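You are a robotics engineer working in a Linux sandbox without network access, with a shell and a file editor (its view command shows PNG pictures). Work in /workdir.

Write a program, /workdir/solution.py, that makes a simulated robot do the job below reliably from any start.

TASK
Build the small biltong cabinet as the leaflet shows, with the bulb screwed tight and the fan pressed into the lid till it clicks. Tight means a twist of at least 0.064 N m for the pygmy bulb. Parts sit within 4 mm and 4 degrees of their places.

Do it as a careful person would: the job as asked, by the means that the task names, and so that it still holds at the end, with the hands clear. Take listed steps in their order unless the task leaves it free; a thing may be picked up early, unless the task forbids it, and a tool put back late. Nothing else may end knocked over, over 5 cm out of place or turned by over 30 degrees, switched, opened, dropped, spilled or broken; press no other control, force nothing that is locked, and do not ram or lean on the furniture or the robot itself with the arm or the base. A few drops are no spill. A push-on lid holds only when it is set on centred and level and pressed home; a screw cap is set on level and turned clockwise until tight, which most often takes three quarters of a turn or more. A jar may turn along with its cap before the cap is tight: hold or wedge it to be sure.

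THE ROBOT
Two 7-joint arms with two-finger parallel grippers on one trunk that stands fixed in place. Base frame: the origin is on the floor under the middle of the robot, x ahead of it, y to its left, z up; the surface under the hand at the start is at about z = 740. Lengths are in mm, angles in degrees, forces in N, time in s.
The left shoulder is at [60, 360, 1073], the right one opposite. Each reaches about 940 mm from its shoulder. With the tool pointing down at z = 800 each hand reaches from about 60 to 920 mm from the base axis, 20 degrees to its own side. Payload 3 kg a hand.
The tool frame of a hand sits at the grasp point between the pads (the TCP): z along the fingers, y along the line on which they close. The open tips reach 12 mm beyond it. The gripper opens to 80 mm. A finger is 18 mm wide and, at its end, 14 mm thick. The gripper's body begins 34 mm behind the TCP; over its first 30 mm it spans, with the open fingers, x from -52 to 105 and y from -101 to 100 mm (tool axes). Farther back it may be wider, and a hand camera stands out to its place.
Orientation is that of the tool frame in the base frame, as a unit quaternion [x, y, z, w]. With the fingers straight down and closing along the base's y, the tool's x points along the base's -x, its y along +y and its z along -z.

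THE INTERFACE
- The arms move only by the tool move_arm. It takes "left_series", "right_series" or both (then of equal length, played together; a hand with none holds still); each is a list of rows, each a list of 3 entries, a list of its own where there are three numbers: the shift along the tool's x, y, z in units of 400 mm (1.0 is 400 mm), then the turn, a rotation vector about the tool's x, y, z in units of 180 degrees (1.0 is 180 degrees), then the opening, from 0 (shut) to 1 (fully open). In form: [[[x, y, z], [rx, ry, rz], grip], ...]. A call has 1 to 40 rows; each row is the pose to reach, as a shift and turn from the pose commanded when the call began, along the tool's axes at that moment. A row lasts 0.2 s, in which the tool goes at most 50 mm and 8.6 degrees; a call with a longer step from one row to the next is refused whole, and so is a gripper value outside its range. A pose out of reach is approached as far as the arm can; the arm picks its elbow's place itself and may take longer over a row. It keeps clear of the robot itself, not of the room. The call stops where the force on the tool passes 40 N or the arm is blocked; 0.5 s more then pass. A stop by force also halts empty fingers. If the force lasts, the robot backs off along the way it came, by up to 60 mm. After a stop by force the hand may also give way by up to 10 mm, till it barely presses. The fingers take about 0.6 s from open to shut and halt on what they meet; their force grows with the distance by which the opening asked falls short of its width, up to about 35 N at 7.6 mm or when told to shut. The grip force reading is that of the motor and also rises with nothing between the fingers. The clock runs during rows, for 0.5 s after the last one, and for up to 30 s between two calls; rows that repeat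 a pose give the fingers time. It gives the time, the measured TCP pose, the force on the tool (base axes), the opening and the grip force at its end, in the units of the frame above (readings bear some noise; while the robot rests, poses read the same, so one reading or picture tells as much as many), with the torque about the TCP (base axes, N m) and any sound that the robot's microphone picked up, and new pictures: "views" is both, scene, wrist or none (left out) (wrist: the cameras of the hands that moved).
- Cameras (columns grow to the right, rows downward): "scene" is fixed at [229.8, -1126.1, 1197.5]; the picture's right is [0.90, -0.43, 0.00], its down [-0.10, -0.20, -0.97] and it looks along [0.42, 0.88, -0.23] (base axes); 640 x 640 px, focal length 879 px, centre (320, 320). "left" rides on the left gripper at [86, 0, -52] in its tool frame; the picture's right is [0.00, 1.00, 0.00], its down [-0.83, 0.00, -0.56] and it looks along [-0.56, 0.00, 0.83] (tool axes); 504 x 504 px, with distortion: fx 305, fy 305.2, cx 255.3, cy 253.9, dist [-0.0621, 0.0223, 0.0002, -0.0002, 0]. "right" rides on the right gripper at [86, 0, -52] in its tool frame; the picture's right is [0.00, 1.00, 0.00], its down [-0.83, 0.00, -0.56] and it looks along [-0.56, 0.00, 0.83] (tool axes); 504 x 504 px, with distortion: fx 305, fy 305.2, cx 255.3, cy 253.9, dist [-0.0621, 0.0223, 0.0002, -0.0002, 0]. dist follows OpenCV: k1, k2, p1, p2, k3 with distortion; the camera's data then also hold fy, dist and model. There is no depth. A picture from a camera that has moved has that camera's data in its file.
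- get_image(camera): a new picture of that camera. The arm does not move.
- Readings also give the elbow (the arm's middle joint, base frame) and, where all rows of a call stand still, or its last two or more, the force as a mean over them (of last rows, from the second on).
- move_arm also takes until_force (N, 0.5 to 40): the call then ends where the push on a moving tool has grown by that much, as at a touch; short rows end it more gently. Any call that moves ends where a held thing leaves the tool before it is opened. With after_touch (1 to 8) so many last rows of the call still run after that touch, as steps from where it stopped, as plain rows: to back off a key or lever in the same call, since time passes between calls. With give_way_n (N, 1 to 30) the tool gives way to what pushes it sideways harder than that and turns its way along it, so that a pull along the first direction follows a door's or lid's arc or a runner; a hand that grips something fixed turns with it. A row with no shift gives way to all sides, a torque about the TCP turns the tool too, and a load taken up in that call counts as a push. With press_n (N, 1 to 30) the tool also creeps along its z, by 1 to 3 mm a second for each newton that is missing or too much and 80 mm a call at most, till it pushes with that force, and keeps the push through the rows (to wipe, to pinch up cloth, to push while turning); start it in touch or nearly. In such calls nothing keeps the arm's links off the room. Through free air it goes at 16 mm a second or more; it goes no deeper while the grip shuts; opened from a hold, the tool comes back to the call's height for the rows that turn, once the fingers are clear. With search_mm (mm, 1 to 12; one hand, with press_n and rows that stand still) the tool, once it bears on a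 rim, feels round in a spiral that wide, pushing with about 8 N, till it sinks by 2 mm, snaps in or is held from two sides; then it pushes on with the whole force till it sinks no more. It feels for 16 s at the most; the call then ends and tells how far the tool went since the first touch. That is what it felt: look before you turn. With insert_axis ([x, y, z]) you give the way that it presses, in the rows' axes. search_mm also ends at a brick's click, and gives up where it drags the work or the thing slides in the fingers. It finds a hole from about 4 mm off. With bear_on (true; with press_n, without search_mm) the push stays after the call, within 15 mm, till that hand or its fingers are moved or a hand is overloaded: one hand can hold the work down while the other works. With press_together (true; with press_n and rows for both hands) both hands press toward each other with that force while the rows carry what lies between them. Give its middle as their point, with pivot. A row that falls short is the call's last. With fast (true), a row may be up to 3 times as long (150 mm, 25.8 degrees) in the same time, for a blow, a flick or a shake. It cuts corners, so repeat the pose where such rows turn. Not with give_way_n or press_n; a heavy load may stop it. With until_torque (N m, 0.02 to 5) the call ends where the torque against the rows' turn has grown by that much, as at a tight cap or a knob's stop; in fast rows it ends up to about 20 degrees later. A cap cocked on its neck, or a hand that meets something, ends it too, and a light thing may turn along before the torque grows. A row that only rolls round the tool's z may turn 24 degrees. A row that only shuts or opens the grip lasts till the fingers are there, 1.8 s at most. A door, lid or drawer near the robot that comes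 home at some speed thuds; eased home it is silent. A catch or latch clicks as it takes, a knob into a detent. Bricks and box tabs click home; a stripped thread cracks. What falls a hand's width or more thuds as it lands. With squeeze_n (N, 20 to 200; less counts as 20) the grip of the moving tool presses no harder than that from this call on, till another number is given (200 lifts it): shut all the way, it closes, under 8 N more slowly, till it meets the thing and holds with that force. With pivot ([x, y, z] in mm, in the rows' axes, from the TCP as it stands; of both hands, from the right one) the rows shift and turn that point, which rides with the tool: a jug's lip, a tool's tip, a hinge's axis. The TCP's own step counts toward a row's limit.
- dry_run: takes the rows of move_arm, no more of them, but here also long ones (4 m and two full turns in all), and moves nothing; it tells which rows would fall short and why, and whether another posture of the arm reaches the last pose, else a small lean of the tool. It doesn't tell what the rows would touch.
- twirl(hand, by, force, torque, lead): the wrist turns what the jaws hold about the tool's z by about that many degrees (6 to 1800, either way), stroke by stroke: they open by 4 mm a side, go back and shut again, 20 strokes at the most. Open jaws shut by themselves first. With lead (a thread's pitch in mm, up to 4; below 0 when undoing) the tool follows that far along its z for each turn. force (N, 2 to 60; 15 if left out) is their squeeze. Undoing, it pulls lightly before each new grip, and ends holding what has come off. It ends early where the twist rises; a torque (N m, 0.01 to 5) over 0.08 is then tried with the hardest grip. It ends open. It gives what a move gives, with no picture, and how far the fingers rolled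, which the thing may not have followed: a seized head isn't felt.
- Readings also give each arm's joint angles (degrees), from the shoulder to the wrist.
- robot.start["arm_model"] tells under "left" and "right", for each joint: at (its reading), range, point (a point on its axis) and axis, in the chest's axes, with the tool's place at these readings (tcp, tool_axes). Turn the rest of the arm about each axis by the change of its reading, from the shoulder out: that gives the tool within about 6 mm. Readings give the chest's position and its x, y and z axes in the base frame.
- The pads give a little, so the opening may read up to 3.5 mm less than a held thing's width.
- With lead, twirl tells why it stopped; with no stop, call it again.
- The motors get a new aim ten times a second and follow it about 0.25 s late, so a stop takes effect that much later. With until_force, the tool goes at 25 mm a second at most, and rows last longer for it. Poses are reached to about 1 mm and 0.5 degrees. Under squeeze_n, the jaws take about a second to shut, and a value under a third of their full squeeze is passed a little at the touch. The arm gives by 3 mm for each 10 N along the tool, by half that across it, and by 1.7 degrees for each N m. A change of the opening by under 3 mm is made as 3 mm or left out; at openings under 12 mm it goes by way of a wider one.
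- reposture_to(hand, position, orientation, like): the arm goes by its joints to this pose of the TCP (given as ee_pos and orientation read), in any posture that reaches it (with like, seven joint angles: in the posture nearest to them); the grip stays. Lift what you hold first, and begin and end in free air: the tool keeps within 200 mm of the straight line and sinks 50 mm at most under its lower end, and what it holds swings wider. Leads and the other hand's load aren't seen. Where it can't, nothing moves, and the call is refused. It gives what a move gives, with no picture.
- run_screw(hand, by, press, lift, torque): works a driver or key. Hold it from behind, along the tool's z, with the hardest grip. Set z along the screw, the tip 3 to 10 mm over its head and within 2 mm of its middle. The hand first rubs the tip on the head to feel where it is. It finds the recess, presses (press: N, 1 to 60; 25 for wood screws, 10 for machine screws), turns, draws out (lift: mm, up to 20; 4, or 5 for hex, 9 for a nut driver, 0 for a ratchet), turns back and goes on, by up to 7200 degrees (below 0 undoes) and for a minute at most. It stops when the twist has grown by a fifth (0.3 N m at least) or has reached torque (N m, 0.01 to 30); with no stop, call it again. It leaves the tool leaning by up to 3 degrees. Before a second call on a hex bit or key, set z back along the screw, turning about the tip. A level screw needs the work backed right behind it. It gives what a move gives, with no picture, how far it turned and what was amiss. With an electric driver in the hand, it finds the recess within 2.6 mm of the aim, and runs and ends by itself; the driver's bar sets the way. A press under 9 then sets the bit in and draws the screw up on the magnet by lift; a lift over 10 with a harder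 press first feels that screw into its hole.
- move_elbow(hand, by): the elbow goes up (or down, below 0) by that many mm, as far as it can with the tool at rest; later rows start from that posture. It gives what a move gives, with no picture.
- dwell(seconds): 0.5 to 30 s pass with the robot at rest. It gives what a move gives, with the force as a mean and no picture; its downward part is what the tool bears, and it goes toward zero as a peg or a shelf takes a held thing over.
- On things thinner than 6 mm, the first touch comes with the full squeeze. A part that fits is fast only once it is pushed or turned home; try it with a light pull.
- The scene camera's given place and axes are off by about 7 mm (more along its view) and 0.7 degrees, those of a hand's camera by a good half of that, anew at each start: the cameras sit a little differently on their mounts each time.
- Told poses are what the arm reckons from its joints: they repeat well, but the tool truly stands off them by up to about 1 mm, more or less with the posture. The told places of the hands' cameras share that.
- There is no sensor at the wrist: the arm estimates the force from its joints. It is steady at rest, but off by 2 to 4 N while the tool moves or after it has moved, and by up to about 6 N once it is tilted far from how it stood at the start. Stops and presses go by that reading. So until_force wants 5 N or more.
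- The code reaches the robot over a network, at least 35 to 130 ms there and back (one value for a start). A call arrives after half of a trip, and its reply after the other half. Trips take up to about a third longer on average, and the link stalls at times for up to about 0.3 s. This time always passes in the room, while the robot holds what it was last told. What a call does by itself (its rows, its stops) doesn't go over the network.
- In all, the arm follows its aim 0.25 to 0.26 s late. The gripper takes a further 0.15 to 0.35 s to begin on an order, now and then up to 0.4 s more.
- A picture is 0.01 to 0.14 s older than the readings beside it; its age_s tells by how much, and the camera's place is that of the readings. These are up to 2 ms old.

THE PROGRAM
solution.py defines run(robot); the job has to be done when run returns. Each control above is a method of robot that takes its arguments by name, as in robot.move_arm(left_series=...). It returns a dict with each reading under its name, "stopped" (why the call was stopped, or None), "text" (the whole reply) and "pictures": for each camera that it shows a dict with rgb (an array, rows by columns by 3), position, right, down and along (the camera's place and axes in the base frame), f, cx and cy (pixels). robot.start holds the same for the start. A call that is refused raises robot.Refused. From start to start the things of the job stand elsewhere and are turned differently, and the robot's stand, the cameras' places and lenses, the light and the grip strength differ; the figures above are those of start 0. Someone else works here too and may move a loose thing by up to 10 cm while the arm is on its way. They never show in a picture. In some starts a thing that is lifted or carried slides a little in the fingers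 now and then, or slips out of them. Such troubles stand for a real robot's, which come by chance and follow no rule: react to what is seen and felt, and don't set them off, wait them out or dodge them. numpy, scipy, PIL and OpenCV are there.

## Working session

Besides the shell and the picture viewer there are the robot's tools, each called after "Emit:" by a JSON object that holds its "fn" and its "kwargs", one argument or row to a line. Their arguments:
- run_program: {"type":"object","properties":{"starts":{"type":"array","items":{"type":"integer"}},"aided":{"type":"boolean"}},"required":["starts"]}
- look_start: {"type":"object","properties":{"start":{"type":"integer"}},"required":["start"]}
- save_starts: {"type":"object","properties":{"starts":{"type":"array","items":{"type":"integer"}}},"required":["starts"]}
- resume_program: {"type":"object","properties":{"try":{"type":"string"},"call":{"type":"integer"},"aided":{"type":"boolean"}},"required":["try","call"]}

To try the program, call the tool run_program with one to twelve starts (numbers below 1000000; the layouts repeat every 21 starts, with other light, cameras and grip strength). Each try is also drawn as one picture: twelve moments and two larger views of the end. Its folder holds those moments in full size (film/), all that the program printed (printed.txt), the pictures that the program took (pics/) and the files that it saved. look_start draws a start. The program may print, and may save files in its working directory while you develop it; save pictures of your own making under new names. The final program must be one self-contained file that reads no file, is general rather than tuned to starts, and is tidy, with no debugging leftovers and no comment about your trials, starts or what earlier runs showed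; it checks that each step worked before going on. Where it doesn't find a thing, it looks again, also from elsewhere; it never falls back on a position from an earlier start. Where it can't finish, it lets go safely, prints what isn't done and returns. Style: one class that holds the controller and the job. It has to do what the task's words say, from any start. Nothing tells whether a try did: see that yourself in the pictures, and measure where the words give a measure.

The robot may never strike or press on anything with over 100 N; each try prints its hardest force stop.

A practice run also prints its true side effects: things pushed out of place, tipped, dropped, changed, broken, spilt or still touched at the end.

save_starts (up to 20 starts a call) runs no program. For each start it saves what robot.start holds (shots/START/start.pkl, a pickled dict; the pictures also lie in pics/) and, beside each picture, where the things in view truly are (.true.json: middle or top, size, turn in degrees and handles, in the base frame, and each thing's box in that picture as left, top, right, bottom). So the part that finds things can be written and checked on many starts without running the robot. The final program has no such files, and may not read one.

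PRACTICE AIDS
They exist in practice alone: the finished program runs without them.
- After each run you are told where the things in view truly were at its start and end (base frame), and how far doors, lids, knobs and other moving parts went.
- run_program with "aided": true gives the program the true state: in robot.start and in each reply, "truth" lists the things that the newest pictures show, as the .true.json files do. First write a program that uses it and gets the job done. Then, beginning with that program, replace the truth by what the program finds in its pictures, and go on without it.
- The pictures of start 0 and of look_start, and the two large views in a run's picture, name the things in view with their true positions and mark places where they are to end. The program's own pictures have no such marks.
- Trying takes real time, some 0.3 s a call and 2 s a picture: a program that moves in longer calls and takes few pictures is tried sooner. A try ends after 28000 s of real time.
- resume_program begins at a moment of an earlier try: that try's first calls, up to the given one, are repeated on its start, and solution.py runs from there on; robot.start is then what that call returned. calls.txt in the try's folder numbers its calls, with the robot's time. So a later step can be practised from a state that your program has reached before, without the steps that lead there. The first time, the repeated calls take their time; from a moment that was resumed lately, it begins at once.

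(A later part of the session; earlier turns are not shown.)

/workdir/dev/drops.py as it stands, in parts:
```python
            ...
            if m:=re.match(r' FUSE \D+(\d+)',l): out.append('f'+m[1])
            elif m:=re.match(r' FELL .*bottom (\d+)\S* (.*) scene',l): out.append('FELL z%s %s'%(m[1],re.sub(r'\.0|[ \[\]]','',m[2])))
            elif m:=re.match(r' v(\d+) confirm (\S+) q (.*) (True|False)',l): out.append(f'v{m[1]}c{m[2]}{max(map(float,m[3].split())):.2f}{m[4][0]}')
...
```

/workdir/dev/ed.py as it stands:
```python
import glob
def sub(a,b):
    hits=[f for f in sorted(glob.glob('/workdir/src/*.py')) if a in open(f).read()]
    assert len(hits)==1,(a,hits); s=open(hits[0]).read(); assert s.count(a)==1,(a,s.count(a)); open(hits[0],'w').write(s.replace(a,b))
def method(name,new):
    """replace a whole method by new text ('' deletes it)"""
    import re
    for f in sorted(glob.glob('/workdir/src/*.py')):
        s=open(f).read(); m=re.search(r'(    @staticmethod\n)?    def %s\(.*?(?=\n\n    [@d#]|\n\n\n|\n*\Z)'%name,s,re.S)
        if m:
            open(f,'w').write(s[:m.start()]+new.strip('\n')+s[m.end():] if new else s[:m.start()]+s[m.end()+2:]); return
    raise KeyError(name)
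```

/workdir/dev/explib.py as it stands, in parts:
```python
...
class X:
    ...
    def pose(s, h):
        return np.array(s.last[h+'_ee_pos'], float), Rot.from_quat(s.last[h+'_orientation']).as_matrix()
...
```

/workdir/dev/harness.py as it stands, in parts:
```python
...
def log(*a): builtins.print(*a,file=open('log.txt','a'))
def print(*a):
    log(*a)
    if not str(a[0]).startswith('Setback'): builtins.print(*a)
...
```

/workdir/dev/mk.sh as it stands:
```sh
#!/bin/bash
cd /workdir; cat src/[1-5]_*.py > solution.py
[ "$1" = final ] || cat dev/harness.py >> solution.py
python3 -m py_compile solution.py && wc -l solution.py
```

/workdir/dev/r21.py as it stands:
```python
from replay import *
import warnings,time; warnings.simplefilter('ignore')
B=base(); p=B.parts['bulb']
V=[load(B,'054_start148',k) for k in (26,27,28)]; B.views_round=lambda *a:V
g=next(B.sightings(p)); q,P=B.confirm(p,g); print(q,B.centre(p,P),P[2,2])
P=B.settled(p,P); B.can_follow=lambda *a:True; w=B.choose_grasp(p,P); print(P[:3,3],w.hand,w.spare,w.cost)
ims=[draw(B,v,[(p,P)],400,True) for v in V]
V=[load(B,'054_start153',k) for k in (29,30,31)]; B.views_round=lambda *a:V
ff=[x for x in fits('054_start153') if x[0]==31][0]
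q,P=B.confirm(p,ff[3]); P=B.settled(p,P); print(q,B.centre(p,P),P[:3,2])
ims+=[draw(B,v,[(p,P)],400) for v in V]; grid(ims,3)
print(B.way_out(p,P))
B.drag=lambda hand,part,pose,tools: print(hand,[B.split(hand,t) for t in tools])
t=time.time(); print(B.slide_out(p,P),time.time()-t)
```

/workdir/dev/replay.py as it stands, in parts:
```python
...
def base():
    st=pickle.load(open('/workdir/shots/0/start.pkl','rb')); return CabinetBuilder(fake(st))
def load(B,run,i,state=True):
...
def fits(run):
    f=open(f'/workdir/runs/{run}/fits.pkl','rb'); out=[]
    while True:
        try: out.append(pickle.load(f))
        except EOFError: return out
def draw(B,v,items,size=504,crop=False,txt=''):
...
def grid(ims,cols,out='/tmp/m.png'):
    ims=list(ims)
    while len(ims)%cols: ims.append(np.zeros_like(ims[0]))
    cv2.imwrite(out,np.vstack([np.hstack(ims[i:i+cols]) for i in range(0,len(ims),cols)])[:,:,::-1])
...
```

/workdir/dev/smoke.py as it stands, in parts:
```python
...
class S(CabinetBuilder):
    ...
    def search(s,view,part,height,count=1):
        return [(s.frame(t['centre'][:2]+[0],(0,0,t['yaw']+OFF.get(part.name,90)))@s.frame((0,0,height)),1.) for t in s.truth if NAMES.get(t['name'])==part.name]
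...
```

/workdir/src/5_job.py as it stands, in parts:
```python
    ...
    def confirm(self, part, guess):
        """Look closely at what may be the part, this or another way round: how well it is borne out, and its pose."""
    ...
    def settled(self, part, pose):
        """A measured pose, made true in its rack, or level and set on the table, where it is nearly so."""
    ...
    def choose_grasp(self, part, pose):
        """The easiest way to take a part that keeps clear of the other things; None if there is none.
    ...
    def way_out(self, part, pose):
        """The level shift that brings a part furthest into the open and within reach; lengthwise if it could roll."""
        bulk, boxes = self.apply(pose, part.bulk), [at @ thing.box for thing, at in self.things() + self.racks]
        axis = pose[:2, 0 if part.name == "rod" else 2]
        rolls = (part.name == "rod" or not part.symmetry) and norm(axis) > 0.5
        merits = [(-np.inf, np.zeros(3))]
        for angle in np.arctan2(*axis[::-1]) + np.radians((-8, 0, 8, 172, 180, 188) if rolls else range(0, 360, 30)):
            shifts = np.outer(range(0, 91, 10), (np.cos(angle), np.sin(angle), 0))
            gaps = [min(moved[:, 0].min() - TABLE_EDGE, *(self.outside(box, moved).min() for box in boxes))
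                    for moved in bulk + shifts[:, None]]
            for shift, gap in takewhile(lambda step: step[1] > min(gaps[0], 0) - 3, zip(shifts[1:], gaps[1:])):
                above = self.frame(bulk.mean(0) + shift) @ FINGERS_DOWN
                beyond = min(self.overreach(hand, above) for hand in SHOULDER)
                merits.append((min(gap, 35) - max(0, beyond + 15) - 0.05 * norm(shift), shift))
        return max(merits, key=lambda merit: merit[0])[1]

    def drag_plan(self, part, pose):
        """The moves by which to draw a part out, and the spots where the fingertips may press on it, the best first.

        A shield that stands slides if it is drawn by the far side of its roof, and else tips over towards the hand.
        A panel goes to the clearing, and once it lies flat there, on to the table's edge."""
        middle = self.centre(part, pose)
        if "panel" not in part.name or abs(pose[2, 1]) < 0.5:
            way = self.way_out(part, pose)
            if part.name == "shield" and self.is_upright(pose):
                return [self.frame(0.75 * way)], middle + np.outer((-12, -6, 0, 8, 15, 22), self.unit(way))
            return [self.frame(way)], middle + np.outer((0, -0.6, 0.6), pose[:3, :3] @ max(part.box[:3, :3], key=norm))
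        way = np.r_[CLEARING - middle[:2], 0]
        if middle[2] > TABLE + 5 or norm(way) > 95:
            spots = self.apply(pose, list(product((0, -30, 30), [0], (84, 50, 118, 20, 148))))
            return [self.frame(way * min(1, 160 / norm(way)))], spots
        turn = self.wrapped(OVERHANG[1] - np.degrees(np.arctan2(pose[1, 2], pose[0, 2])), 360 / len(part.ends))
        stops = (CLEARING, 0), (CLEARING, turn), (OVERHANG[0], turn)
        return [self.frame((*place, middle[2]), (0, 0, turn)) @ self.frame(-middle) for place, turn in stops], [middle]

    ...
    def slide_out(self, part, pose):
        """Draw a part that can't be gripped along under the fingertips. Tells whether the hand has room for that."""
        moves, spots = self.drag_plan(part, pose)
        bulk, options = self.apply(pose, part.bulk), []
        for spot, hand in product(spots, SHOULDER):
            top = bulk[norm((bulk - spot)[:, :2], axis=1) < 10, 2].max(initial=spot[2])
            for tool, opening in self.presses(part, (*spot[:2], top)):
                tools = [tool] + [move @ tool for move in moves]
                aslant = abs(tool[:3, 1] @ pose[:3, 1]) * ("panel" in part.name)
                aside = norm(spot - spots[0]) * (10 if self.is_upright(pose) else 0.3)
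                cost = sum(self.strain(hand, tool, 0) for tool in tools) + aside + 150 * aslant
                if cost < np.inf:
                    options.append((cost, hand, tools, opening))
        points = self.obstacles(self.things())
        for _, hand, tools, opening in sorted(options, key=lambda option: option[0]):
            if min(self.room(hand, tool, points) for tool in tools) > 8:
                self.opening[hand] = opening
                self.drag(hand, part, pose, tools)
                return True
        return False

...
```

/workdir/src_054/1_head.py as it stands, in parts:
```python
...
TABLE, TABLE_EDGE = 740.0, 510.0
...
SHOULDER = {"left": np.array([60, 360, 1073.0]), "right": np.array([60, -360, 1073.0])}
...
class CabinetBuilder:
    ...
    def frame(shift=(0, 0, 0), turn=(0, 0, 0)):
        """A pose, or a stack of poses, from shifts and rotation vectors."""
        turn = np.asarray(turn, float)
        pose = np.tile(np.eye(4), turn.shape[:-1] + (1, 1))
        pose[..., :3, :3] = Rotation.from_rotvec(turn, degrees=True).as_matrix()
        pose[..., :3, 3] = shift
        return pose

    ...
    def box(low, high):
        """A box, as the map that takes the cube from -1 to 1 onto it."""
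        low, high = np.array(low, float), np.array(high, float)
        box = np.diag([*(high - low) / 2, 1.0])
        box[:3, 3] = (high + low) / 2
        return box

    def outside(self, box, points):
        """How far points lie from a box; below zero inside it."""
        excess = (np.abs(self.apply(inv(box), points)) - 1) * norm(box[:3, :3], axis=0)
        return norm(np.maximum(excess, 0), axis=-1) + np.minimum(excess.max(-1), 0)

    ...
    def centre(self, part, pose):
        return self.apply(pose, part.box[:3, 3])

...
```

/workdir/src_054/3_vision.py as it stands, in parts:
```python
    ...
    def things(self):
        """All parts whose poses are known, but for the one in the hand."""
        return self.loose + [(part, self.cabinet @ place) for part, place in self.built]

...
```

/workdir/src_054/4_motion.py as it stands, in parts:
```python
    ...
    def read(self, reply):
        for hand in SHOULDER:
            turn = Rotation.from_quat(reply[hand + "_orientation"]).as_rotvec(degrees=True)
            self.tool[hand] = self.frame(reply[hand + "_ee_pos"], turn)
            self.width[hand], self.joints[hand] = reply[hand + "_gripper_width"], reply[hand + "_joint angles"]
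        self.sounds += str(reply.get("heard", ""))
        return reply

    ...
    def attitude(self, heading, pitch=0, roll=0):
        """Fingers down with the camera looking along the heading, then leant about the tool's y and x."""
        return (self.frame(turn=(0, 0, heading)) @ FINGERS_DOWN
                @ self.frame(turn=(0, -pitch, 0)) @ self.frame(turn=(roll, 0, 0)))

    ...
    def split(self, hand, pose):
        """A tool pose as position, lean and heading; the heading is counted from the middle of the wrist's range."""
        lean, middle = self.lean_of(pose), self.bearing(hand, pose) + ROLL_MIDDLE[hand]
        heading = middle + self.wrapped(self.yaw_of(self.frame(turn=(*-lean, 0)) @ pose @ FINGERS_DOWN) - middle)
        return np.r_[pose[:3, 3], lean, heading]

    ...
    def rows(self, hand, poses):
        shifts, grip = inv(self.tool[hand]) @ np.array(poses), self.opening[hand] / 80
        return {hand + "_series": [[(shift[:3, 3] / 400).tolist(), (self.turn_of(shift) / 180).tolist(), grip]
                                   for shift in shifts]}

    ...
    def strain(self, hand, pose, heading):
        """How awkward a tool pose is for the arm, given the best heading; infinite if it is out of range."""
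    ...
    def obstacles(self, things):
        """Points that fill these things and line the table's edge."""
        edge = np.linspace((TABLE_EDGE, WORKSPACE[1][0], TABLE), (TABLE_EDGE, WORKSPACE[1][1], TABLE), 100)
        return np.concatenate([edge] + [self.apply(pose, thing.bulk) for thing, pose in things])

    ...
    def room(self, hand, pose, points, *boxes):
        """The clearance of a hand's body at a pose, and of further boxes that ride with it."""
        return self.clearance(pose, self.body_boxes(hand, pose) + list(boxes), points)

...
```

Emit:
{"fn": "run_program", "kwargs": {
  "starts": [156,157,158,159,160,161,162,163],
  "aided": true
}}

```text
start 156: the program ran to its end; ended at 1360 s after 624 calls; force stops 0; side effects: none; picture: runs/055_start156/film.png
truly, at the start (base frame, mm): cabinet base middle [734.0, 173.0, 768.0], turned -93.0 degrees; grooved post middle [738.0, 417.0, 843.0], turned -90.0 degrees; grooved post middle [738.0, 353.0, 843.0], turned -90.0 degrees; grooved post middle [802.0, 417.0, 843.0], turned -90.0 degrees; grooved post middle [802.0, 353.0, 843.0], turned -90.0 degrees; clear wide panel middle [810.0, 555.0, 832.0], turned -90.0 degrees; notched end panel middle [690.0, 555.0, 832.0], turned -90.0 degrees; clear wide panel middle [870.0, 555.0, 832.0], turned -90.0 degrees; notched end panel middle [750.0, 555.0, 832.0], turned -90.0 degrees; hanging rod middle [660.0, -150.0, 764.0], turned -90.0 degrees; hanging rod middle [694.0, -150.0, 764.0], turned -90.0 degrees; hanging rod middle [730.0, -150.0, 764.0], turned -90.0 degrees; slotted drip shield middle [885.0, -17.0, 778.0], turned -73.0 degrees; cabinet lid middle [867.0, -204.0, 756.0], turned -89.0 degrees; pygmy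 bulb middle [670.0, 15.0, 771.0], turned -90.0 degrees; blue fan middle [790.0, 21.0, 756.0], turned -83.0 degrees
truly, at the end (base frame, mm): cabinet base middle [598.0, 160.0, 768.0], turned -90.0 degrees; grooved post middle [658.0, 75.0, 847.0], turned -90.0 degrees; grooved post middle [538.0, 76.0, 847.0], turned -90.0 degrees; grooved post middle [658.0, 245.0, 847.0], turned -90.0 degrees; grooved post middle [539.0, 246.0, 847.0], turned -90.0 degrees; clear wide panel middle [538.0, 162.0, 859.0], turned 90.0 degrees; notched end panel middle [598.0, 75.0, 859.0], turned 180.0 degrees; clear wide panel middle [658.0, 161.0, 859.0], turned 90.0 degrees; notched end panel middle [599.0, 246.0, 859.0], turned -180.0 degrees; hanging rod middle [629.0, 161.0, 928.0], turned -90.0 degrees; hanging rod middle [598.0, 159.0, 928.0], turned -91.0 degrees; hanging rod middle [567.0, 161.0, 928.0], turned -90.0 degrees; slotted drip shield middle [599.0, 160.0, 813.0], turned -83.0 degrees; cabinet lid middle [599.0, 161.0, 953.0], turned -90.0 degrees; blue fan middle [599.0, 161.0, 970.0], turned 147.0 degrees; clear lamp glass middle [650.0, 810.0, 785.0], turned -90.0 degrees
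The cabinet is built.

start 157: the program ran to its end; ended at 2479 s after 1031 calls; force stops 0; side effects: bb side1 on the floor; picture: runs/055_start157/film.png
truly, at the start (base frame, mm): cabinet base middle [807.0, 194.0, 768.0], turned -67.0 degrees; grooved post middle [738.0, 417.0, 843.0], turned -90.0 degrees; grooved post middle [738.0, 353.0, 843.0], turned -90.0 degrees; grooved post middle [802.0, 417.0, 843.0], turned -90.0 degrees; grooved post middle [802.0, 353.0, 843.0], turned -90.0 degrees; clear wide panel middle [810.0, 555.0, 832.0], turned -90.0 degrees; notched end panel middle [690.0, 555.0, 832.0], turned -90.0 degrees; clear wide panel middle [870.0, 555.0, 832.0], turned -90.0 degrees; notched end panel middle [750.0, 555.0, 832.0], turned -90.0 degrees; hanging rod middle [660.0, -150.0, 764.0], turned -90.0 degrees; hanging rod middle [694.0, -150.0, 764.0], turned -90.0 degrees; hanging rod middle [730.0, -150.0, 764.0], turned -90.0 degrees; slotted drip shield middle [882.0, 6.0, 778.0], turned -118.0 degrees; cabinet lid middle [852.0, -184.0, 756.0], turned -95.0 degrees; pygmy bulb middle [670.0, 15.0, 771.0], turned -90.0 degrees; blue fan middle [782.0, -12.0, 756.0], turned -105.0 degrees
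truly, at the end (base frame, mm): cabinet base middle [596.0, 161.0, 768.0], turned -89.0 degrees; grooved post middle [657.0, 76.0, 847.0], turned -89.0 degrees; grooved post middle [537.0, 74.0, 847.0], turned -89.0 degrees; grooved post middle [534.0, 245.0, 847.0], turned -89.0 degrees; grooved post middle [654.0, 247.0, 847.0], turned -89.0 degrees; clear wide panel middle [810.0, 555.0, 832.0], turned -90.0 degrees; notched end panel middle [597.0, 75.0, 859.0], turned 1.0 degrees; clear wide panel middle [870.0, 555.0, 832.0], turned -90.0 degrees; notched end panel middle [411.0, 111.0, 2.0], turned -54.0 degrees; hanging rod middle [660.0, -150.0, 764.0], turned -90.0 degrees; hanging rod middle [694.0, -150.0, 764.0], turned -90.0 degrees; hanging rod middle [730.0, -150.0, 764.0], turned -90.0 degrees; cabinet lid middle [852.0, -184.0, 756.0], turned -95.0 degrees; blue fan middle [560.0, -151.0, 756.0], turned -115.0 degrees; clear lamp glass middle [650.0, 810.0, 785.0], turned -90.0 degrees
Stopped, as no end panel is to be seen. Not done: end panel, clear panel, clear panel, rod, rod, rod, lid, fan.

start 158: the program ran to its end; ended at 895 s after 385 calls; force stops 0; side effects: none; picture: runs/055_start158/film.png
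truly, at the start (base frame, mm): cabinet base middle [755.0, 180.0, 768.0], turned -83.0 degrees; grooved post middle [738.0, 417.0, 843.0], turned -90.0 degrees; grooved post middle [738.0, 353.0, 843.0], turned -90.0 degrees; grooved post middle [802.0, 417.0, 843.0], turned -90.0 degrees; grooved post middle [802.0, 353.0, 843.0], turned -90.0 degrees; clear wide panel middle [810.0, 555.0, 832.0], turned -90.0 degrees; notched end panel middle [690.0, 555.0, 832.0], turned -90.0 degrees; clear wide panel middle [870.0, 555.0, 832.0], turned -90.0 degrees; notched end panel middle [750.0, 555.0, 832.0], turned -90.0 degrees; hanging rod middle [660.0, -150.0, 764.0], turned -90.0 degrees; hanging rod middle [694.0, -150.0, 764.0], turned -90.0 degrees; hanging rod middle [730.0, -150.0, 764.0], turned -90.0 degrees; slotted drip shield middle [855.0, 15.0, 778.0], turned -90.0 degrees; cabinet lid middle [874.0, -147.0, 756.0], turned -80.0 degrees; pygmy bulb middle [670.0, 15.0, 771.0], turned -90.0 degrees; blue fan middle [745.0, 20.0, 756.0], turned -85.0 degrees
truly, at the end (base frame, mm): cabinet base middle [598.0, 160.0, 768.0], turned -91.0 degrees; grooved post middle [657.0, 74.0, 847.0], turned -91.0 degrees; grooved post middle [537.0, 76.0, 847.0], turned -91.0 degrees; grooved post middle [539.0, 246.0, 847.0], turned -90.0 degrees; grooved post middle [660.0, 244.0, 847.0], turned -91.0 degrees; clear wide panel middle [810.0, 555.0, 832.0], turned -90.0 degrees; notched end panel middle [596.0, 75.0, 859.0], turned 179.0 degrees; clear wide panel middle [870.0, 555.0, 832.0], turned -90.0 degrees; notched end panel middle [135.0, 191.0, 48.0], turned 51.0 degrees; hanging rod middle [660.0, -150.0, 764.0], turned -90.0 degrees; hanging rod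 middle [694.0, -150.0, 764.0], turned -90.0 degrees; hanging rod middle [730.0, -150.0, 764.0], turned -90.0 degrees; slotted drip shield middle [598.0, 161.0, 813.0], turned -111.0 degrees; cabinet lid middle [874.0, -147.0, 756.0], turned -80.0 degrees; blue fan middle [560.0, -150.0, 756.0], turned -85.0 degrees; clear lamp glass middle [650.0, 810.0, 785.0], turned -90.0 degrees
Stopped, as no end panel is to be seen. Not done: end panel, clear panel, clear panel, rod, rod, rod, lid, fan.

start 159: the program ran to its end; ended at 1199 s after 565 calls; force stops 0; side effects: none; picture: runs/055_start159/film.png
truly, at the start (base frame, mm): cabinet base middle [745.0, 184.0, 768.0], turned -89.0 degrees; grooved post middle [738.0, 417.0, 843.0], turned -90.0 degrees; grooved post middle [738.0, 353.0, 843.0], turned -90.0 degrees; grooved post middle [802.0, 417.0, 843.0], turned -90.0 degrees; grooved post middle [802.0, 353.0, 843.0], turned -90.0 degrees; clear wide panel middle [810.0, 555.0, 832.0], turned -90.0 degrees; notched end panel middle [690.0, 555.0, 832.0], turned -90.0 degrees; clear wide panel middle [870.0, 555.0, 832.0], turned -90.0 degrees; notched end panel middle [750.0, 555.0, 832.0], turned -90.0 degrees; hanging rod middle [660.0, -150.0, 764.0], turned -90.0 degrees; hanging rod middle [694.0, -150.0, 764.0], turned -90.0 degrees; hanging rod middle [730.0, -150.0, 764.0], turned -90.0 degrees; slotted drip shield middle [908.0, 104.0, 778.0], turned -97.0 degrees; cabinet lid middle [859.0, -187.0, 756.0], turned -85.0 degrees; pygmy bulb middle [670.0, 15.0, 771.0], turned -90.0 degrees; blue fan middle [745.0, -5.0, 756.0], turned -94.0 degrees
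truly, at the end (base frame, mm): cabinet base middle [598.0, 161.0, 768.0], turned -91.0 degrees; grooved post middle [656.0, 75.0, 848.0], turned -91.0 degrees; grooved post middle [536.0, 78.0, 848.0], turned -91.0 degrees; grooved post middle [540.0, 248.0, 848.0], turned -92.0 degrees; grooved post middle [660.0, 245.0, 847.0], turned -91.0 degrees; clear wide panel middle [538.0, 162.0, 859.0], turned 89.0 degrees; notched end panel middle [596.0, 76.0, 859.0], turned 179.0 degrees; clear wide panel middle [658.0, 160.0, 859.0], turned 89.0 degrees; notched end panel middle [600.0, 247.0, 859.0], turned 179.0 degrees; hanging rod middle [630.0, 161.0, 928.0], turned -91.0 degrees; hanging rod middle [599.0, 162.0, 928.0], turned -92.0 degrees; hanging rod middle [566.0, 162.0, 928.0], turned -91.0 degrees; slotted drip shield middle [598.0, 161.0, 813.0], turned -38.0 degrees; cabinet lid middle [598.0, 161.0, 953.0], turned -91.0 degrees; blue fan middle [598.0, 161.0, 970.0], turned -75.0 degrees; clear lamp glass middle [650.0, 810.0, 785.0], turned -90.0 degrees
The cabinet is built.

start 160: the program ran to its end; ended at 2032 s after 941 calls; force stops 0; side effects: none; picture: runs/055_start160/film.png
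truly, at the start (base frame, mm): cabinet base middle [774.0, 182.0, 768.0], turned -96.0 degrees; grooved post middle [738.0, 417.0, 843.0], turned -90.0 degrees; grooved post middle [738.0, 353.0, 843.0], turned -90.0 degrees; grooved post middle [802.0, 417.0, 843.0], turned -90.0 degrees; grooved post middle [802.0, 353.0, 843.0], turned -90.0 degrees; clear wide panel middle [810.0, 555.0, 832.0], turned -90.0 degrees; notched end panel middle [690.0, 555.0, 832.0], turned -90.0 degrees; clear wide panel middle [870.0, 555.0, 832.0], turned -90.0 degrees; notched end panel middle [750.0, 555.0, 832.0], turned -90.0 degrees; hanging rod middle [660.0, -150.0, 764.0], turned -90.0 degrees; hanging rod middle [694.0, -150.0, 764.0], turned -90.0 degrees; hanging rod middle [730.0, -150.0, 764.0], turned -90.0 degrees; slotted drip shield middle [850.0, 17.0, 778.0], turned -88.0 degrees; cabinet lid middle [855.0, -148.0, 756.0], turned -86.0 degrees; pygmy bulb middle [670.0, 15.0, 771.0], turned -90.0 degrees; blue fan middle [757.0, 22.0, 756.0], turned -90.0 degrees
truly, at the end (base frame, mm): cabinet base middle [598.0, 159.0, 768.0], turned -90.0 degrees; grooved post middle [659.0, 75.0, 847.0], turned -90.0 degrees; grooved post middle [539.0, 74.0, 847.0], turned -89.0 degrees; grooved post middle [658.0, 245.0, 847.0], turned -90.0 degrees; grooved post middle [538.0, 244.0, 847.0], turned -90.0 degrees; clear wide panel middle [538.0, 159.0, 859.0], turned 90.0 degrees; notched end panel middle [598.0, 74.0, 859.0], turned -180.0 degrees; clear wide panel middle [659.0, 161.0, 859.0], turned 90.0 degrees; notched end panel middle [598.0, 244.0, 859.0], turned -180.0 degrees; hanging rod middle [629.0, 159.0, 928.0], turned -91.0 degrees; hanging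 rod middle [598.0, 159.0, 928.0], turned -90.0 degrees; hanging rod middle [567.0, 158.0, 928.0], turned -90.0 degrees; slotted drip shield middle [598.0, 159.0, 813.0], turned -98.0 degrees; cabinet lid middle [599.0, 160.0, 953.0], turned -90.0 degrees; blue fan middle [599.0, 160.0, 970.0], turned -49.0 degrees; clear lamp glass middle [650.0, 810.0, 785.0], turned -90.0 degrees
The cabinet is built.

start 161: the program ran to its end; ended at 1355 s after 603 calls; force stops 0; side effects: none; picture: runs/055_start161/film.png
truly, at the start (base frame, mm): cabinet base middle [754.0, 186.0, 768.0], turned -102.0 degrees; grooved post middle [738.0, 417.0, 843.0], turned -90.0 degrees; grooved post middle [738.0, 353.0, 843.0], turned -90.0 degrees; grooved post middle [802.0, 417.0, 843.0], turned -90.0 degrees; grooved post middle [802.0, 353.0, 843.0], turned -90.0 degrees; clear wide panel middle [810.0, 555.0, 832.0], turned -90.0 degrees; notched end panel middle [690.0, 555.0, 832.0], turned -90.0 degrees; clear wide panel middle [870.0, 555.0, 832.0], turned -90.0 degrees; notched end panel middle [750.0, 555.0, 832.0], turned -90.0 degrees; hanging rod middle [660.0, -150.0, 764.0], turned -90.0 degrees; hanging rod middle [694.0, -150.0, 764.0], turned -90.0 degrees; hanging rod middle [730.0, -150.0, 764.0], turned -90.0 degrees; slotted drip shield middle [847.0, -9.0, 778.0], turned -71.0 degrees; cabinet lid middle [868.0, -186.0, 756.0], turned -102.0 degrees; pygmy bulb middle [670.0, 15.0, 771.0], turned -90.0 degrees; blue fan middle [765.0, 16.0, 756.0], turned -78.0 degrees
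truly, at the end (base frame, mm): cabinet base middle [598.0, 160.0, 768.0], turned -90.0 degrees; grooved post middle [658.0, 75.0, 847.0], turned -90.0 degrees; grooved post middle [539.0, 75.0, 847.0], turned -90.0 degrees; grooved post middle [658.0, 246.0, 847.0], turned -90.0 degrees; grooved post middle [538.0, 245.0, 847.0], turned -90.0 degrees; clear wide panel middle [538.0, 161.0, 859.0], turned 90.0 degrees; notched end panel middle [598.0, 75.0, 859.0], turned 180.0 degrees; clear wide panel middle [658.0, 160.0, 859.0], turned 90.0 degrees; notched end panel middle [597.0, 245.0, 859.0], turned -180.0 degrees; hanging rod middle [607.0, 42.0, 746.0], turned -176.0 degrees; hanging rod middle [694.0, -153.0, 764.0], turned -90.0 degrees; hanging rod middle [731.0, -150.0, 764.0], turned -91.0 degrees; slotted drip shield middle [598.0, 160.0, 813.0], turned -48.0 degrees; cabinet lid middle [868.0, -186.0, 756.0], turned -102.0 degrees; blue fan middle [561.0, -150.0, 756.0], turned -48.0 degrees; clear lamp glass middle [650.0, 810.0, 785.0], turned -90.0 degrees
Stopped, as the rod can't be reached. Not done: rod, rod, rod, lid, fan.

start 162: the program ran to its end; ended at 1511 s after 714 calls; force stops 0; side effects: none; picture: runs/055_start162/film.png
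truly, at the start (base frame, mm): cabinet base middle [796.0, 172.0, 768.0], turned -89.0 degrees; grooved post middle [738.0, 417.0, 843.0], turned -90.0 degrees; grooved post middle [738.0, 353.0, 843.0], turned -90.0 degrees; grooved post middle [802.0, 417.0, 843.0], turned -90.0 degrees; grooved post middle [802.0, 353.0, 843.0], turned -90.0 degrees; clear wide panel middle [810.0, 555.0, 832.0], turned -90.0 degrees; notched end panel middle [690.0, 555.0, 832.0], turned -90.0 degrees; clear wide panel middle [870.0, 555.0, 832.0], turned -90.0 degrees; notched end panel middle [750.0, 555.0, 832.0], turned -90.0 degrees; hanging rod middle [660.0, -150.0, 764.0], turned -90.0 degrees; hanging rod middle [694.0, -150.0, 764.0], turned -90.0 degrees; hanging rod middle [730.0, -150.0, 764.0], turned -90.0 degrees; slotted drip shield middle [834.0, 13.0, 778.0], turned -101.0 degrees; cabinet lid middle [849.0, -161.0, 756.0], turned -89.0 degrees; pygmy bulb middle [670.0, 15.0, 771.0], turned -90.0 degrees; blue fan middle [654.0, 108.0, 756.0], turned -70.0 degrees
truly, at the end (base frame, mm): cabinet base middle [598.0, 158.0, 768.0], turned -92.0 degrees; grooved post middle [656.0, 72.0, 847.0], turned -92.0 degrees; grooved post middle [536.0, 75.0, 847.0], turned -91.0 degrees; grooved post middle [541.0, 245.0, 847.0], turned -92.0 degrees; grooved post middle [660.0, 242.0, 848.0], turned -92.0 degrees; clear wide panel middle [538.0, 159.0, 859.0], turned 88.0 degrees; notched end panel middle [595.0, 73.0, 859.0], turned 179.0 degrees; clear wide panel middle [658.0, 158.0, 859.0], turned -91.0 degrees; notched end panel middle [600.0, 243.0, 859.0], turned 179.0 degrees; hanging rod middle [628.0, 158.0, 928.0], turned -92.0 degrees; hanging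 rod middle [597.0, 158.0, 928.0], turned -91.0 degrees; hanging rod middle [566.0, 160.0, 928.0], turned -92.0 degrees; slotted drip shield middle [598.0, 158.0, 813.0], turned -92.0 degrees; cabinet lid middle [598.0, 159.0, 953.0], turned -91.0 degrees; blue fan middle [598.0, 159.0, 970.0], turned 40.0 degrees; clear lamp glass middle [650.0, 810.0, 785.0], turned -90.0 degrees
The cabinet is built.

start 163: the program ran to its end; ended at 1157 s after 531 calls; force stops 0; side effects: none; picture: runs/055_start163/film.png
truly, at the start (base frame, mm): cabinet base middle [811.0, 188.0, 768.0], turned -69.0 degrees; grooved post middle [738.0, 417.0, 843.0], turned -90.0 degrees; grooved post middle [738.0, 353.0, 843.0], turned -90.0 degrees; grooved post middle [802.0, 417.0, 843.0], turned -90.0 degrees; grooved post middle [802.0, 353.0, 843.0], turned -90.0 degrees; clear wide panel middle [810.0, 555.0, 832.0], turned -90.0 degrees; notched end panel middle [690.0, 555.0, 832.0], turned -90.0 degrees; clear wide panel middle [870.0, 555.0, 832.0], turned -90.0 degrees; notched end panel middle [750.0, 555.0, 832.0], turned -90.0 degrees; hanging rod middle [660.0, -150.0, 764.0], turned -90.0 degrees; hanging rod middle [694.0, -150.0, 764.0], turned -90.0 degrees; hanging rod middle [730.0, -150.0, 764.0], turned -90.0 degrees; slotted drip shield middle [854.0, -2.0, 778.0], turned -73.0 degrees; cabinet lid middle [889.0, -180.0, 756.0], turned -89.0 degrees; pygmy bulb middle [670.0, 15.0, 771.0], turned -90.0 degrees; blue fan middle [641.0, 77.0, 756.0], turned -55.0 degrees
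truly, at the end (base frame, mm): cabinet base middle [598.0, 162.0, 768.0], turned -91.0 degrees; grooved post middle [656.0, 76.0, 847.0], turned -91.0 degrees; grooved post middle [536.0, 78.0, 847.0], turned -90.0 degrees; grooved post middle [659.0, 246.0, 847.0], turned -91.0 degrees; grooved post middle [539.0, 248.0, 847.0], turned -91.0 degrees; clear wide panel middle [537.0, 163.0, 859.0], turned 89.0 degrees; notched end panel middle [595.0, 76.0, 859.0], turned 179.0 degrees; clear wide panel middle [658.0, 162.0, 859.0], turned 89.0 degrees; notched end panel middle [598.0, 247.0, 859.0], turned 180.0 degrees; hanging rod middle [628.0, 161.0, 928.0], turned -91.0 degrees; hanging rod middle [597.0, 162.0, 928.0], turned -91.0 degrees; hanging rod middle [566.0, 163.0, 928.0], turned -91.0 degrees; slotted drip shield middle [598.0, 162.0, 813.0], turned -54.0 degrees; cabinet lid middle [596.0, 161.0, 953.0], turned -91.0 degrees; blue fan middle [596.0, 161.0, 970.0], turned -117.0 degrees; clear lamp glass middle [650.0, 810.0, 785.0], turned -90.0 degrees
The cabinet is built.
```

```bash
cd /workdir; python3 dev/drops.py 055 500
```

```text
## 055_start156 The cabinet is built.
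   end panel : Gl0/c21 f71 FELL z788 (750,555,832,0) v59c([751,555,832]|0)0.50T Gl0/c21
   rod : Gr0/c57 f538 FELL z985 (602,78,951,63) v87c([602,,78,950]|5)0.68T Gr0/c56R put([,660,-149,,764]|0)0 Gr0/c56
## 055_start157 Stopped, as no end panel is to be seen. Not done: end panel, clear pan
   shield : Gr45/c42 FELL z780 (772,56,778,0) v42c([772,,56,775]|1)0.73T Gr15/c8 pick failed v49c([729,,94,775]|1)0.75T Gr9/c5
   post : Gl0/c0 REALSLIP FELL z811 (728,300,838,1) v69c([729,301,833]|0)0.67T Gl0/c1
   end panel : Gl0/c20 f256 FELL z824 (717,412,774,70) v79c([717,413,773]|70)0.76T nograsp drag v85c([714,413,772]|70)0.77T nograsp drag v91c([707,413,770]|71)0.78T nograsp drag v97c([699,414,768]|73)0.78T nograsp drag v103c([693,412,766]|73)0.78T nograsp drag v109c([687,415,764]|74)0.77T nograsp drag v115c([678,417,763]|75)0.78T nograsp drag v121c([620,432,741]|90)0.70T nograsp drag v127c([564,508,741]|90)0.65T nograsp drag v133c([550,498,741]|90)0.64T nograsp drag v139c([544,497,741]|90)0.56T nograsp drag v1
   end panel : Gl0/c21 f260 FELL z823 (660,439,824,0) v164c([660,439,824]|0)0.52T Gl0/c8 REALSLIP FELL z957 (411,111,2,90) v172c([754,561,741]|87)0.35F v178c([,699,,,,4,1001]|112)0.07F v194c([645,494,860]|45)0.15F
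## 055_start158 Stopped, as no end panel is to be seen. Not done: end panel, clear pan
   post : Gl0/c3 pick failed Gl0/c0
   end panel : Gl0/c21 f532 FELL z957 (135,191,48,90) v63c([532,-70,999]|72)0.07F v71c([756,560,734]|89)0.36F
## 055_start159 The cabinet is built.
   lid : Gr12/c6 f385 FELL z815 (771,-63,769,9) v86c([769,-62,761]|9)0.81T Gr3/c2
## 055_start160 The cabinet is built.
   post : Gl0/c3 pick failed Gl0/c0
   end panel : Gl0/c21 f251 FELL z823 (659,454,824,0) v61c([659,454,823]|0)0.49T Gl0/c8 REALSLIP FELL z816 (681,392,761,90) v68c([680,393,760]|90)0.70T nograsp drag v74c([577,440,742]|90)0.60T nograsp drag v80c([544,501,742]|90)0.55T Gl90/c91 SQUARE put([620,460,824]|0)0
   clear panel : Gl0/c21 f753 FELL z956 (558,380,742,90) v98c([557,380,742]|90)0.47T nograsp drag v104c([558,500,741]|90)0.50T nograsp drag v110c([545,498,741]|90)0.48T Gl90/c61 SQUARE put([620,460,824]|0)0
   lid : Gr15/c8 f165 FELL z804 (789,-70,767,8) v140c([788,-70,759]|8)0.79T Gr3/c2 FELL z751 (789,-70,767,8) v149c([788,-70,759]|8)0.78T Gr3/c2 drag v155c([789,-89,759]|8)0.79T Gr2/c2
## 055_start161 Stopped, as the rod can't be reached. Not done: rod, rod, rod, lid, fa
   bulb : Gr0/c3 f69 FELL z808 (714,-44,754,90) v31c([714,-43,749]|62)0.78T Gl0/c129R pick failed v37c([710,-30,750]|17)0.73T Gl0/c128R drag v43c([699,-16,746]|18)0.72T Gl0/c101R put([599,160,819]|0)90 Gr0/c0
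   shield : Gr30/c15 pick failed nograsp v57c([904,,-5,776]|0)0.69T nograsp drag v63c([847,,,9,776]|0)0.82T Gr33/c17
   rod : Gr0/c78 f397 FELL z948 (607,42,746,135) v106c([607,,43,744]|5)0.72T nograsp drag
## 055_start162 The cabinet is built.
   clear panel : Gl7/c38 f347 FELL z824 (608,371,761,88) v68c([608,371,758]|88)0.66T nograsp drag v74c([567,444,741]|90)0.49T nograsp drag v80c([544,499,740]|90)0.53T nograsp drag v86c([542,502,741]|90)0.54T Gl83/c92 SQUARE put([620,460,824]|0)0
   fan : Gr0/c0 pick failed v114c([,564,-202,,756]|1)0.82T Gr0/c0
## 055_start163 The cabinet is built.
   post : Gl0/c2 pick failed Gl0/c0
```

```bash
cd /workdir/dev; cat > e21.py <<'EOF'
from ed import *
sub('''            return [self.frame(way)], middle + np.outer((0, -0.6, 0.6), pose[:3, :3] @ max(part.box[:3, :3], key=norm))''',
'''            half = pose[:3, :3] @ max(part.box[:3, :3], key=norm)
            return [self.frame(way)], middle + np.outer((0, -0.6, 0.6) + (-0.95, 0.95) * (part.radii.max() > 90), half)''')
sub('''            if min(self.room(hand, tool, points) for tool in tools) > 8:''','''            if min(self.room(hand, tool, points) for tool in tools) > 6:''')
EOF
python3 e21.py; ./mk.sh; cat > r22.py <<'EOF'
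from replay import *
import warnings,time; warnings.simplefilter('ignore')
B=base(); p=B.parts['rod']; run='055_start161'
V=[load(B,run,k) for k in (104,105,106)]; B.views_round=lambda *a:V; B.can_follow=lambda *a:True
ff=[x for x in fits(run) if x[0]==106][0]
q,P=B.confirm(p,ff[3]); P=B.settled(p,P); print(q,B.centre(p,P),P[:3,0])
grid([draw(B,v,[(p,P)],400) for v in V],3)
print(B.way_out(p,P))
def drag(hand,part,pose,tools): print(hand,[B.split(hand,t) for t in tools]); B.P=tools[-1]@inv(tools[0])@pose
B.drag=drag
t=time.time(); print(B.slide_out(p,P),time.time()-t)
w=B.choose_grasp(p,B.P); print(B.centre(p,B.P),w and (w.hand,w.spare,w.cost,B.split(w.hand,B.P@w.tool)))
EOF
python3 r22.py
```

```text
1895 solution.py
0.7310864781423457 [607.31  41.88 746.  ] [ 1.    0.07 -0.  ]
[19.95 -1.47  0.  ]Traceback (most recent call last):
  File "/workdir/dev/r22.py", line 11, in <module>
    t=time.time(); print(B.slide_out(p,P),time.time()-t)
                         ~~~~~~~~~~~^^^^^
  File "<string>", line 1282, in slide_out
  File "<string>", line 1262, in drag_plan
TypeError: can't multiply sequence by non-int of type 'numpy.bool'
```

View /tmp/m.png

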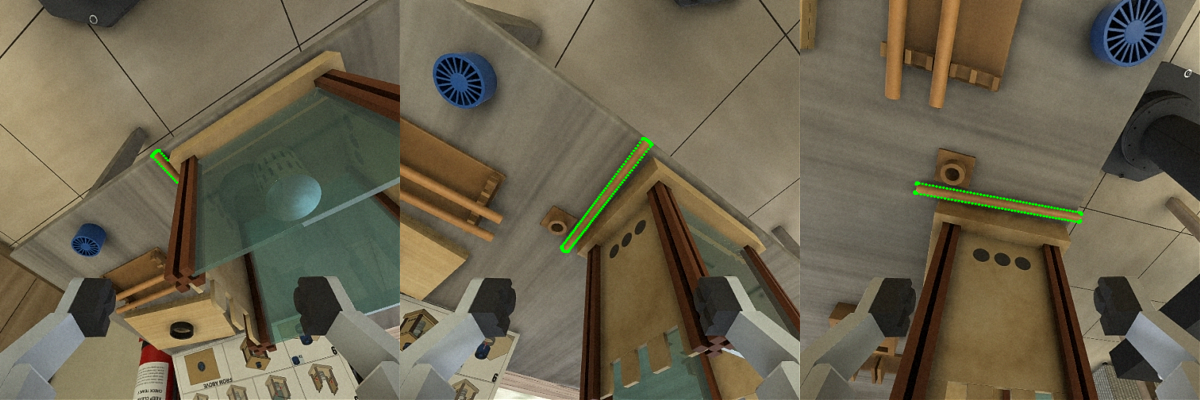

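```bash
cd /workdir/dev; cat > e22.py <<'EOF'
from ed import *
sub('''(0, -0.6, 0.6) + (-0.95, 0.95) * (part.radii.max() > 90), half)''','''(0, -0.6, 0.6) + (-0.95, 0.95) * (part.name == "rod"), half)''')
sub('''            gaps = [min(moved[:, 0].min() - TABLE_EDGE, *(self.outside(box, moved).min() for box in boxes))
                    for moved in bulk + shifts[:, None]]
            for shift, gap in takewhile(lambda step: step[1] > min(gaps[0], 0) - 3, zip(shifts[1:], gaps[1:])):
''','''            moved = bulk + shifts[:, None]
            gaps = np.min([moved[..., 0] - TABLE_EDGE] + [self.outside(box, moved) for box in boxes], axis=0)
            least = min(gaps[0].min(), 0) - 3
            for shift, gap in takewhile(lambda step: step[1].min() > least, zip(shifts[1:], gaps[1:])):
''')
sub('''                merits.append((min(gap, 35) - max(0, beyond + 15) - 0.05 * norm(shift), shift))''',
'''                openness = min(gap.min(), 35) + 0.4 * min(gap.mean(), 50)
                merits.append((openness - max(0, beyond + 15) - 0.05 * norm(shift), shift))''')
EOF
python3 e22.py; ./mk.sh; python3 r22.py; python3 r21.py
```

```text
1897 solution.py
0.7310864781423457 [607.31  41.88 746.  ] [ 1.    0.07 -0.  ]
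[89.8   5.92  0.  ]
False 5.871258497238159
0.6772572162768241 [597.32 160.51 818.16] 0.9999192223561713
[597.32 160.51 790.66] right False 0.2786038040150912
0.6034021516450876 [812.65 302.65 756.49] [ 0.99  0.06 -0.12]
[-78.35 -16.15   0.  ]
left [array([812.65, 298.55, 782.06,  20.  ,  -0.  ,  90.  ]), array([734.3 , 282.4 , 782.06,  20.  ,  -0.  ,  90.  ])]
True 0.9243922233581543Traceback (most recent call last):
  File "/workdir/dev/r22.py", line 12, in <module>
    w=B.choose_grasp(p,B.P); print(B.centre(p,B.P),w and (w.hand,w.spare,w.cost,B.split(w.hand,B.P@w.tool)))
                       ^^^
AttributeError: 'CabinetBuilder' object has no attribute 'P'
```

```bash
cd /workdir/dev; cat > r23.py <<'EOF'
from replay import *
import warnings,time; warnings.simplefilter('ignore')
B=base(); p=B.parts['rod']; run='055_start161'
V=[load(B,run,k) for k in (104,105,106)]; B.views_round=lambda *a:V; B.can_follow=lambda *a:True
ff=[x for x in fits(run) if x[0]==106][0]
q,P=B.confirm(p,ff[3]); P=B.settled(p,P)
moves,spots=B.drag_plan(p,P); pts=B.obstacles(B.things()); R=[]
for spot in spots:
  for hand in SHOULDER:
    for heading in range(0,360,10):
      for pitch in range(-40,71,5):
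        tool=B.frame((*spot[:2],752))@B.attitude(heading,pitch)@B.frame((0,0,-12)); tools=[tool,moves[0]@tool]
        c=sum(B.strain(hand,t,0) for t in tools)
        if c<np.inf: R.append((round(min(B.room(hand,t,pts) for t in tools),1),round(B.room(hand,tool,pts),1),round(c),hand,spot[:2].round().tolist(),heading,pitch))
for r in sorted(R,reverse=True)[:8]: print(r)
for r in sorted(R,key=lambda r:-r[1])[:4]: print(r)
EOF
python3 r23.py
```

```text
(np.float64(-0.7), np.float64(-0.7), 41, 'right', [547.0, 38.0], 90, 30)
(np.float64(-0.7), np.float64(-0.7), 40, 'right', [513.0, 36.0], 90, 30)
(np.float64(-1.1), np.float64(1.6), 35, 'right', [513.0, 36.0], 90, 25)
(np.float64(-2.0), np.float64(0.5), 36, 'right', [547.0, 38.0], 90, 25)
(np.float64(-5.1), np.float64(-0.7), 42, 'right', [513.0, 36.0], 100, 30)
(np.float64(-5.1), np.float64(-3.0), 30, 'right', [513.0, 36.0], 90, 20)
(np.float64(-6.6), np.float64(-0.7), 44, 'right', [513.0, 36.0], 80, 30)
(np.float64(-7.2), np.float64(-3.8), 31, 'right', [547.0, 38.0], 90, 20)
(np.float64(-37.7), np.float64(40.0), 137, 'left', [513.0, 36.0], 0, 70)
(np.float64(-37.7), np.float64(40.0), 136, 'right', [513.0, 36.0], 0, 70)
(np.float64(-38.5), np.float64(35.6), 132, 'left', [513.0, 36.0], 0, 65)
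(np.float64(-38.5), np.float64(35.6), 127, 'right', [513.0, 36.0], 0, 65)
```

```bash
cd /workdir; cat > dev/real.py <<'EOF'
import glob,re,collections
picks=collections.Counter(); rows=[]
for f in sorted(glob.glob('/workdir/runs/0[3-5]*/log.txt')):
    n=int(f.split('/')[-2][:3])
    if n<37: continue
    L=open(f).read().split('\n'); last=[l for l in L if l][-1]
    for i,l in enumerate(L):
        m=re.match(r'\s+grasp (.+?) (left|right)',l)
        if m: picks[m[1]]+=1
        if 'STOP' in l and 'left the tool' in l and 'rig' not in l:
            m=next((re.match(r'\s+FELL (.+?) from .* bottom (\S+)',x) for x in L[i:i+3] if 'FELL' in x),None)
            rest='\n'.join(L[i:]); ok='\n== ' in rest or 'is built' in last or 'END OF TEST' in last
            if m: rows.append((m[1],float(m[2]),re.findall(r'\[[^\]]*\]',l)[-1],ok,f.split('/')[-2]))
print(picks)
for k in picks:
    R=[r for r in rows if r[0]==k]; print(k,len(R),'failed',sum(not r[3] for r in R), sorted(int(r[1]) for r in R))
    for r in R:
        if not r[3]: print('     ',r)
EOF
python3 dev/real.py
```

```text
Counter({'post': 328, 'rod': 161, 'fan': 154, 'end panel': 153, 'bulb': 138, 'clear panel': 135, 'shield': 104, 'base': 100, 'lid': 62})
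base 1 failed 0 [740]
bulb 0 failed 0 []
shield 1 failed 1 [808]
      ('shield', 808.0, '[806.3, 67.1, 853.5]', False, '051_start136')
fan 0 failed 0 []
post 8 failed 0 [746, 746, 810, 810, 810, 810, 810, 811]
end panel 8 failed 5 [748, 748, 816, 823, 823, 824, 824, 957]
      ('end panel', 823.0, '[619.6, 283.2, 1020.5]', False, '037_start73')
      ('end panel', 748.0, '[689.1, 538.3, 933.8]', False, '043_start89')
      ('end panel', 824.0, '[656.0, 447.6, 969.0]', False, '046_start94')
      ('end panel', 823.0, '[594.6, 288.6, 968.7]', False, '050_start129')
      ('end panel', 957.0, '[600.4, 299.6, 1102.7]', False, '055_start157')
clear panel 2 failed 0 [748, 779]
rod 0 failed 0 []
lid 0 failed 0 []
```

```bash
cd /workdir; for r in 037_start73 050_start129 046_start94 043_start89; do echo "## $r"; grep -A3 "left the tool" runs/$r/log.txt | grep -E "FELL.*scene|STOP" | cut -c1-200; tail -1 runs/$r/log.txt | cut -c1-80; done; grep -h "FELL end panel" runs/0[45]*/log.txt | grep scene | sed -E 's/.*bottom//; s/\.0//g' | sort | awk '{print}' | head -70; cat dev/mkexp.sh; cat dev/x8.py
```

```text
## 037_start73
   [309] t=676 STOP stopped in row 5 (left hand): the held thing left the tool; the commanded pose is now the measured one [619.6, 283.2, 1020.5] 0.0 
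   FELL end panel from [690.3 554.8 748. ] bottom 823.0 [] scene
Stopped, as no end panel is to be seen. Not done: end panel, end panel, clear pa
## 050_start129
   [117] t=316 STOP stopped in row 13 (right hand): the held thing left the tool; the commanded pose is now the measured one [606.8, -107.2, 832.7] 34.9 
   FELL fan from [741.2  17.7 740. ] bottom 804.0 [] scene
   [330] t=715 STOP stopped in row 12 (left hand): the held thing left the tool; the commanded pose is now the measured one [594.6, 288.6, 968.7] 0.0 
   FELL end panel from [750.4 555.4 748. ] bottom 823.0 [] scene
Stopped, as no end panel is to be seen. Not done: end panel, clear panel, clear 
## 046_start94
   [205] t=473 STOP stopped in row 5 (left hand): the held thing left the tool; the commanded pose is now the measured one [738.0, 418.9, 958.6] 0.0 
   FELL post from [737.8 418.1 746. ] bottom 746.0 [] scene
   [337] t=726 STOP stopped in row 7 (left hand): the held thing left the tool; the commanded pose is now the measured one [656.0, 447.6, 969.0] 0.0 
   FELL end panel from [749.4 555.8 748. ] bottom 824.0 [] scene
Stopped, as no end panel is to be seen. Not done: end panel, clear panel, clear 
## 043_start89
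   [285] t=655 STOP stopped in row 5 (left hand): the held thing left the tool; the commanded pose is now the measured one [689.1, 538.3, 933.8] 0.0 
   FELL end panel from [689.7 554.  748. ] bottom 748.0 [] scene
   [330] t=745 jaws 28 -> 28.1 [683.9 530.9 902. ]
 748 [] scene
 748 [] scene
 780 [] scene
 788 [([750, 555, 832], 0)] scene
 816 [([681, 392, 761], 90)] scene
 823 [([659, 454, 824], 0)] scene
 823 [([660, 439, 824], 0)] scene
 823 [] scene
 824 [([717, 412, 774], 70)] scene
 824 [] scene
 824 [] scene
 824 [] scene
 824 [] scene
 825 [] scene
 825 [] scene
 826 [] scene
 956 [] scene
 956 [] scene
 957 [([135, 191, 48], 90)] scene
 957 [([411, 111, 2], 90)] scene
 957 [] scene
 957 [] scene
 958 [] scene
 969 [] scene
#!/bin/bash
# usage: mkexp.sh expfile [run:view]   builds solution.py = src + harness + state + experiment
cd /workdir; cat src/[1-5]_*.py dev/harness.py > solution.py
if [ -n "$2" ]; then python3 - "$2" >> solution.py <<'P'
import sys,pickle,base64,numpy as np
run,i=sys.argv[1].split(':'); d=pickle.load(open(f'/workdir/runs/{run}/v{int(i):03d}.pkl','rb'))
def L(x):
    if isinstance(x,np.ndarray): return ('A',x.tolist())
    if isinstance(x,dict): return {k:L(v) for k,v in x.items()}
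    if isinstance(x,(list,tuple)): return [L(v) for v in x]
    if isinstance(x,np.generic): return x.item()
    return x
st={k:d.get(k) for k in('mount_error','greys','loose','built','cabinet','load','opening','racks','lost')}; st['mounts']={h:[np.mean(m,0)]*20 for h,m in d['mounts'].items()}
print('STATE=',repr(L(st))); print('call',d['call'],file=sys.stderr)
P
fi
cat dev/$1 >> solution.py; python3 -m py_compile solution.py
def run(robot):
    try:
        global TMAX; TMAX=1700
        B=restore(robot); B.robot.verbose=0; B.fresh=True
        name,pos,turn=STEPS[len(B.built)-1]
        B.attempt(B.install,B.parts[name],B.frame(pos,(0,0,turn)))
    except Exception as e: print(traceback.format_exc()[-500:])
```

```bash
cd /workdir; awk 'length>120' src/*.py; cp -r src src_055; dev/mk.sh final; (cd dev; python3 smoke.py q 0 2>&1 | tail -2); python3 - <<'EOF'
import re,ast
s=open('/workdir/solution.py').read(); t=ast.parse(s)
for n in ast.walk(t):
    if isinstance(n,ast.FunctionDef) and len(re.findall(r'\b'+n.name+r'\b',s))<2: print('unused def',n.name)
for n in t.body:
    if isinstance(n,ast.Assign):
        for x in ast.walk(n.targets[0]):
            if isinstance(x,ast.Name) and len(re.findall(r'\b'+x.id+r'\b',s))<2: print('unused const',x.id)
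    if isinstance(n,(ast.ImportFrom,ast.Import)):
        for a in n.names:
            nm=a.asname or a.name
            if len(re.findall(r'\b'+nm+r'\b',s))<2: print('unused import',nm)
for f in ast.walk(t):
    if isinstance(f,ast.FunctionDef):
        st={x.id for x in ast.walk(f) if isinstance(x,ast.Name) and isinstance(x.ctx,ast.Store)}|{a.arg for a in f.args.args}
        ld={x.id for x in ast.walk(f) if isinstance(x,ast.Name) and isinstance(x.ctx,ast.Load)}
        if st-ld-{'_'}: print(f.name,st-ld-{'_'})
print([l for l in s.split('\n') if re.search(r'open\(|truth|pickle|imwrite|trial|debug|\bstart \d',l)])
print(sum(isinstance(n,ast.ClassDef) for n in ast.walk(t)),'class')
EOF
tail -4 solution.py
```

```text
1748 solution.py
The cabinet is built.
0 397 3326 84 over 2 roll 138 8s base:l-9/0/c0 fan:r29/0/c0 shield:r205/42/c27 rod:r90/0/c76 rod:r90/0/c73 lid:r195/21/c11 fan:r20/0/c0
unused def __init__
rectangle {'self'}
moved {'self'}
edge_maps {'self'}
standoff {'self'}
[]
1 class


def run(robot):
    CabinetBuilder(robot).build()
```

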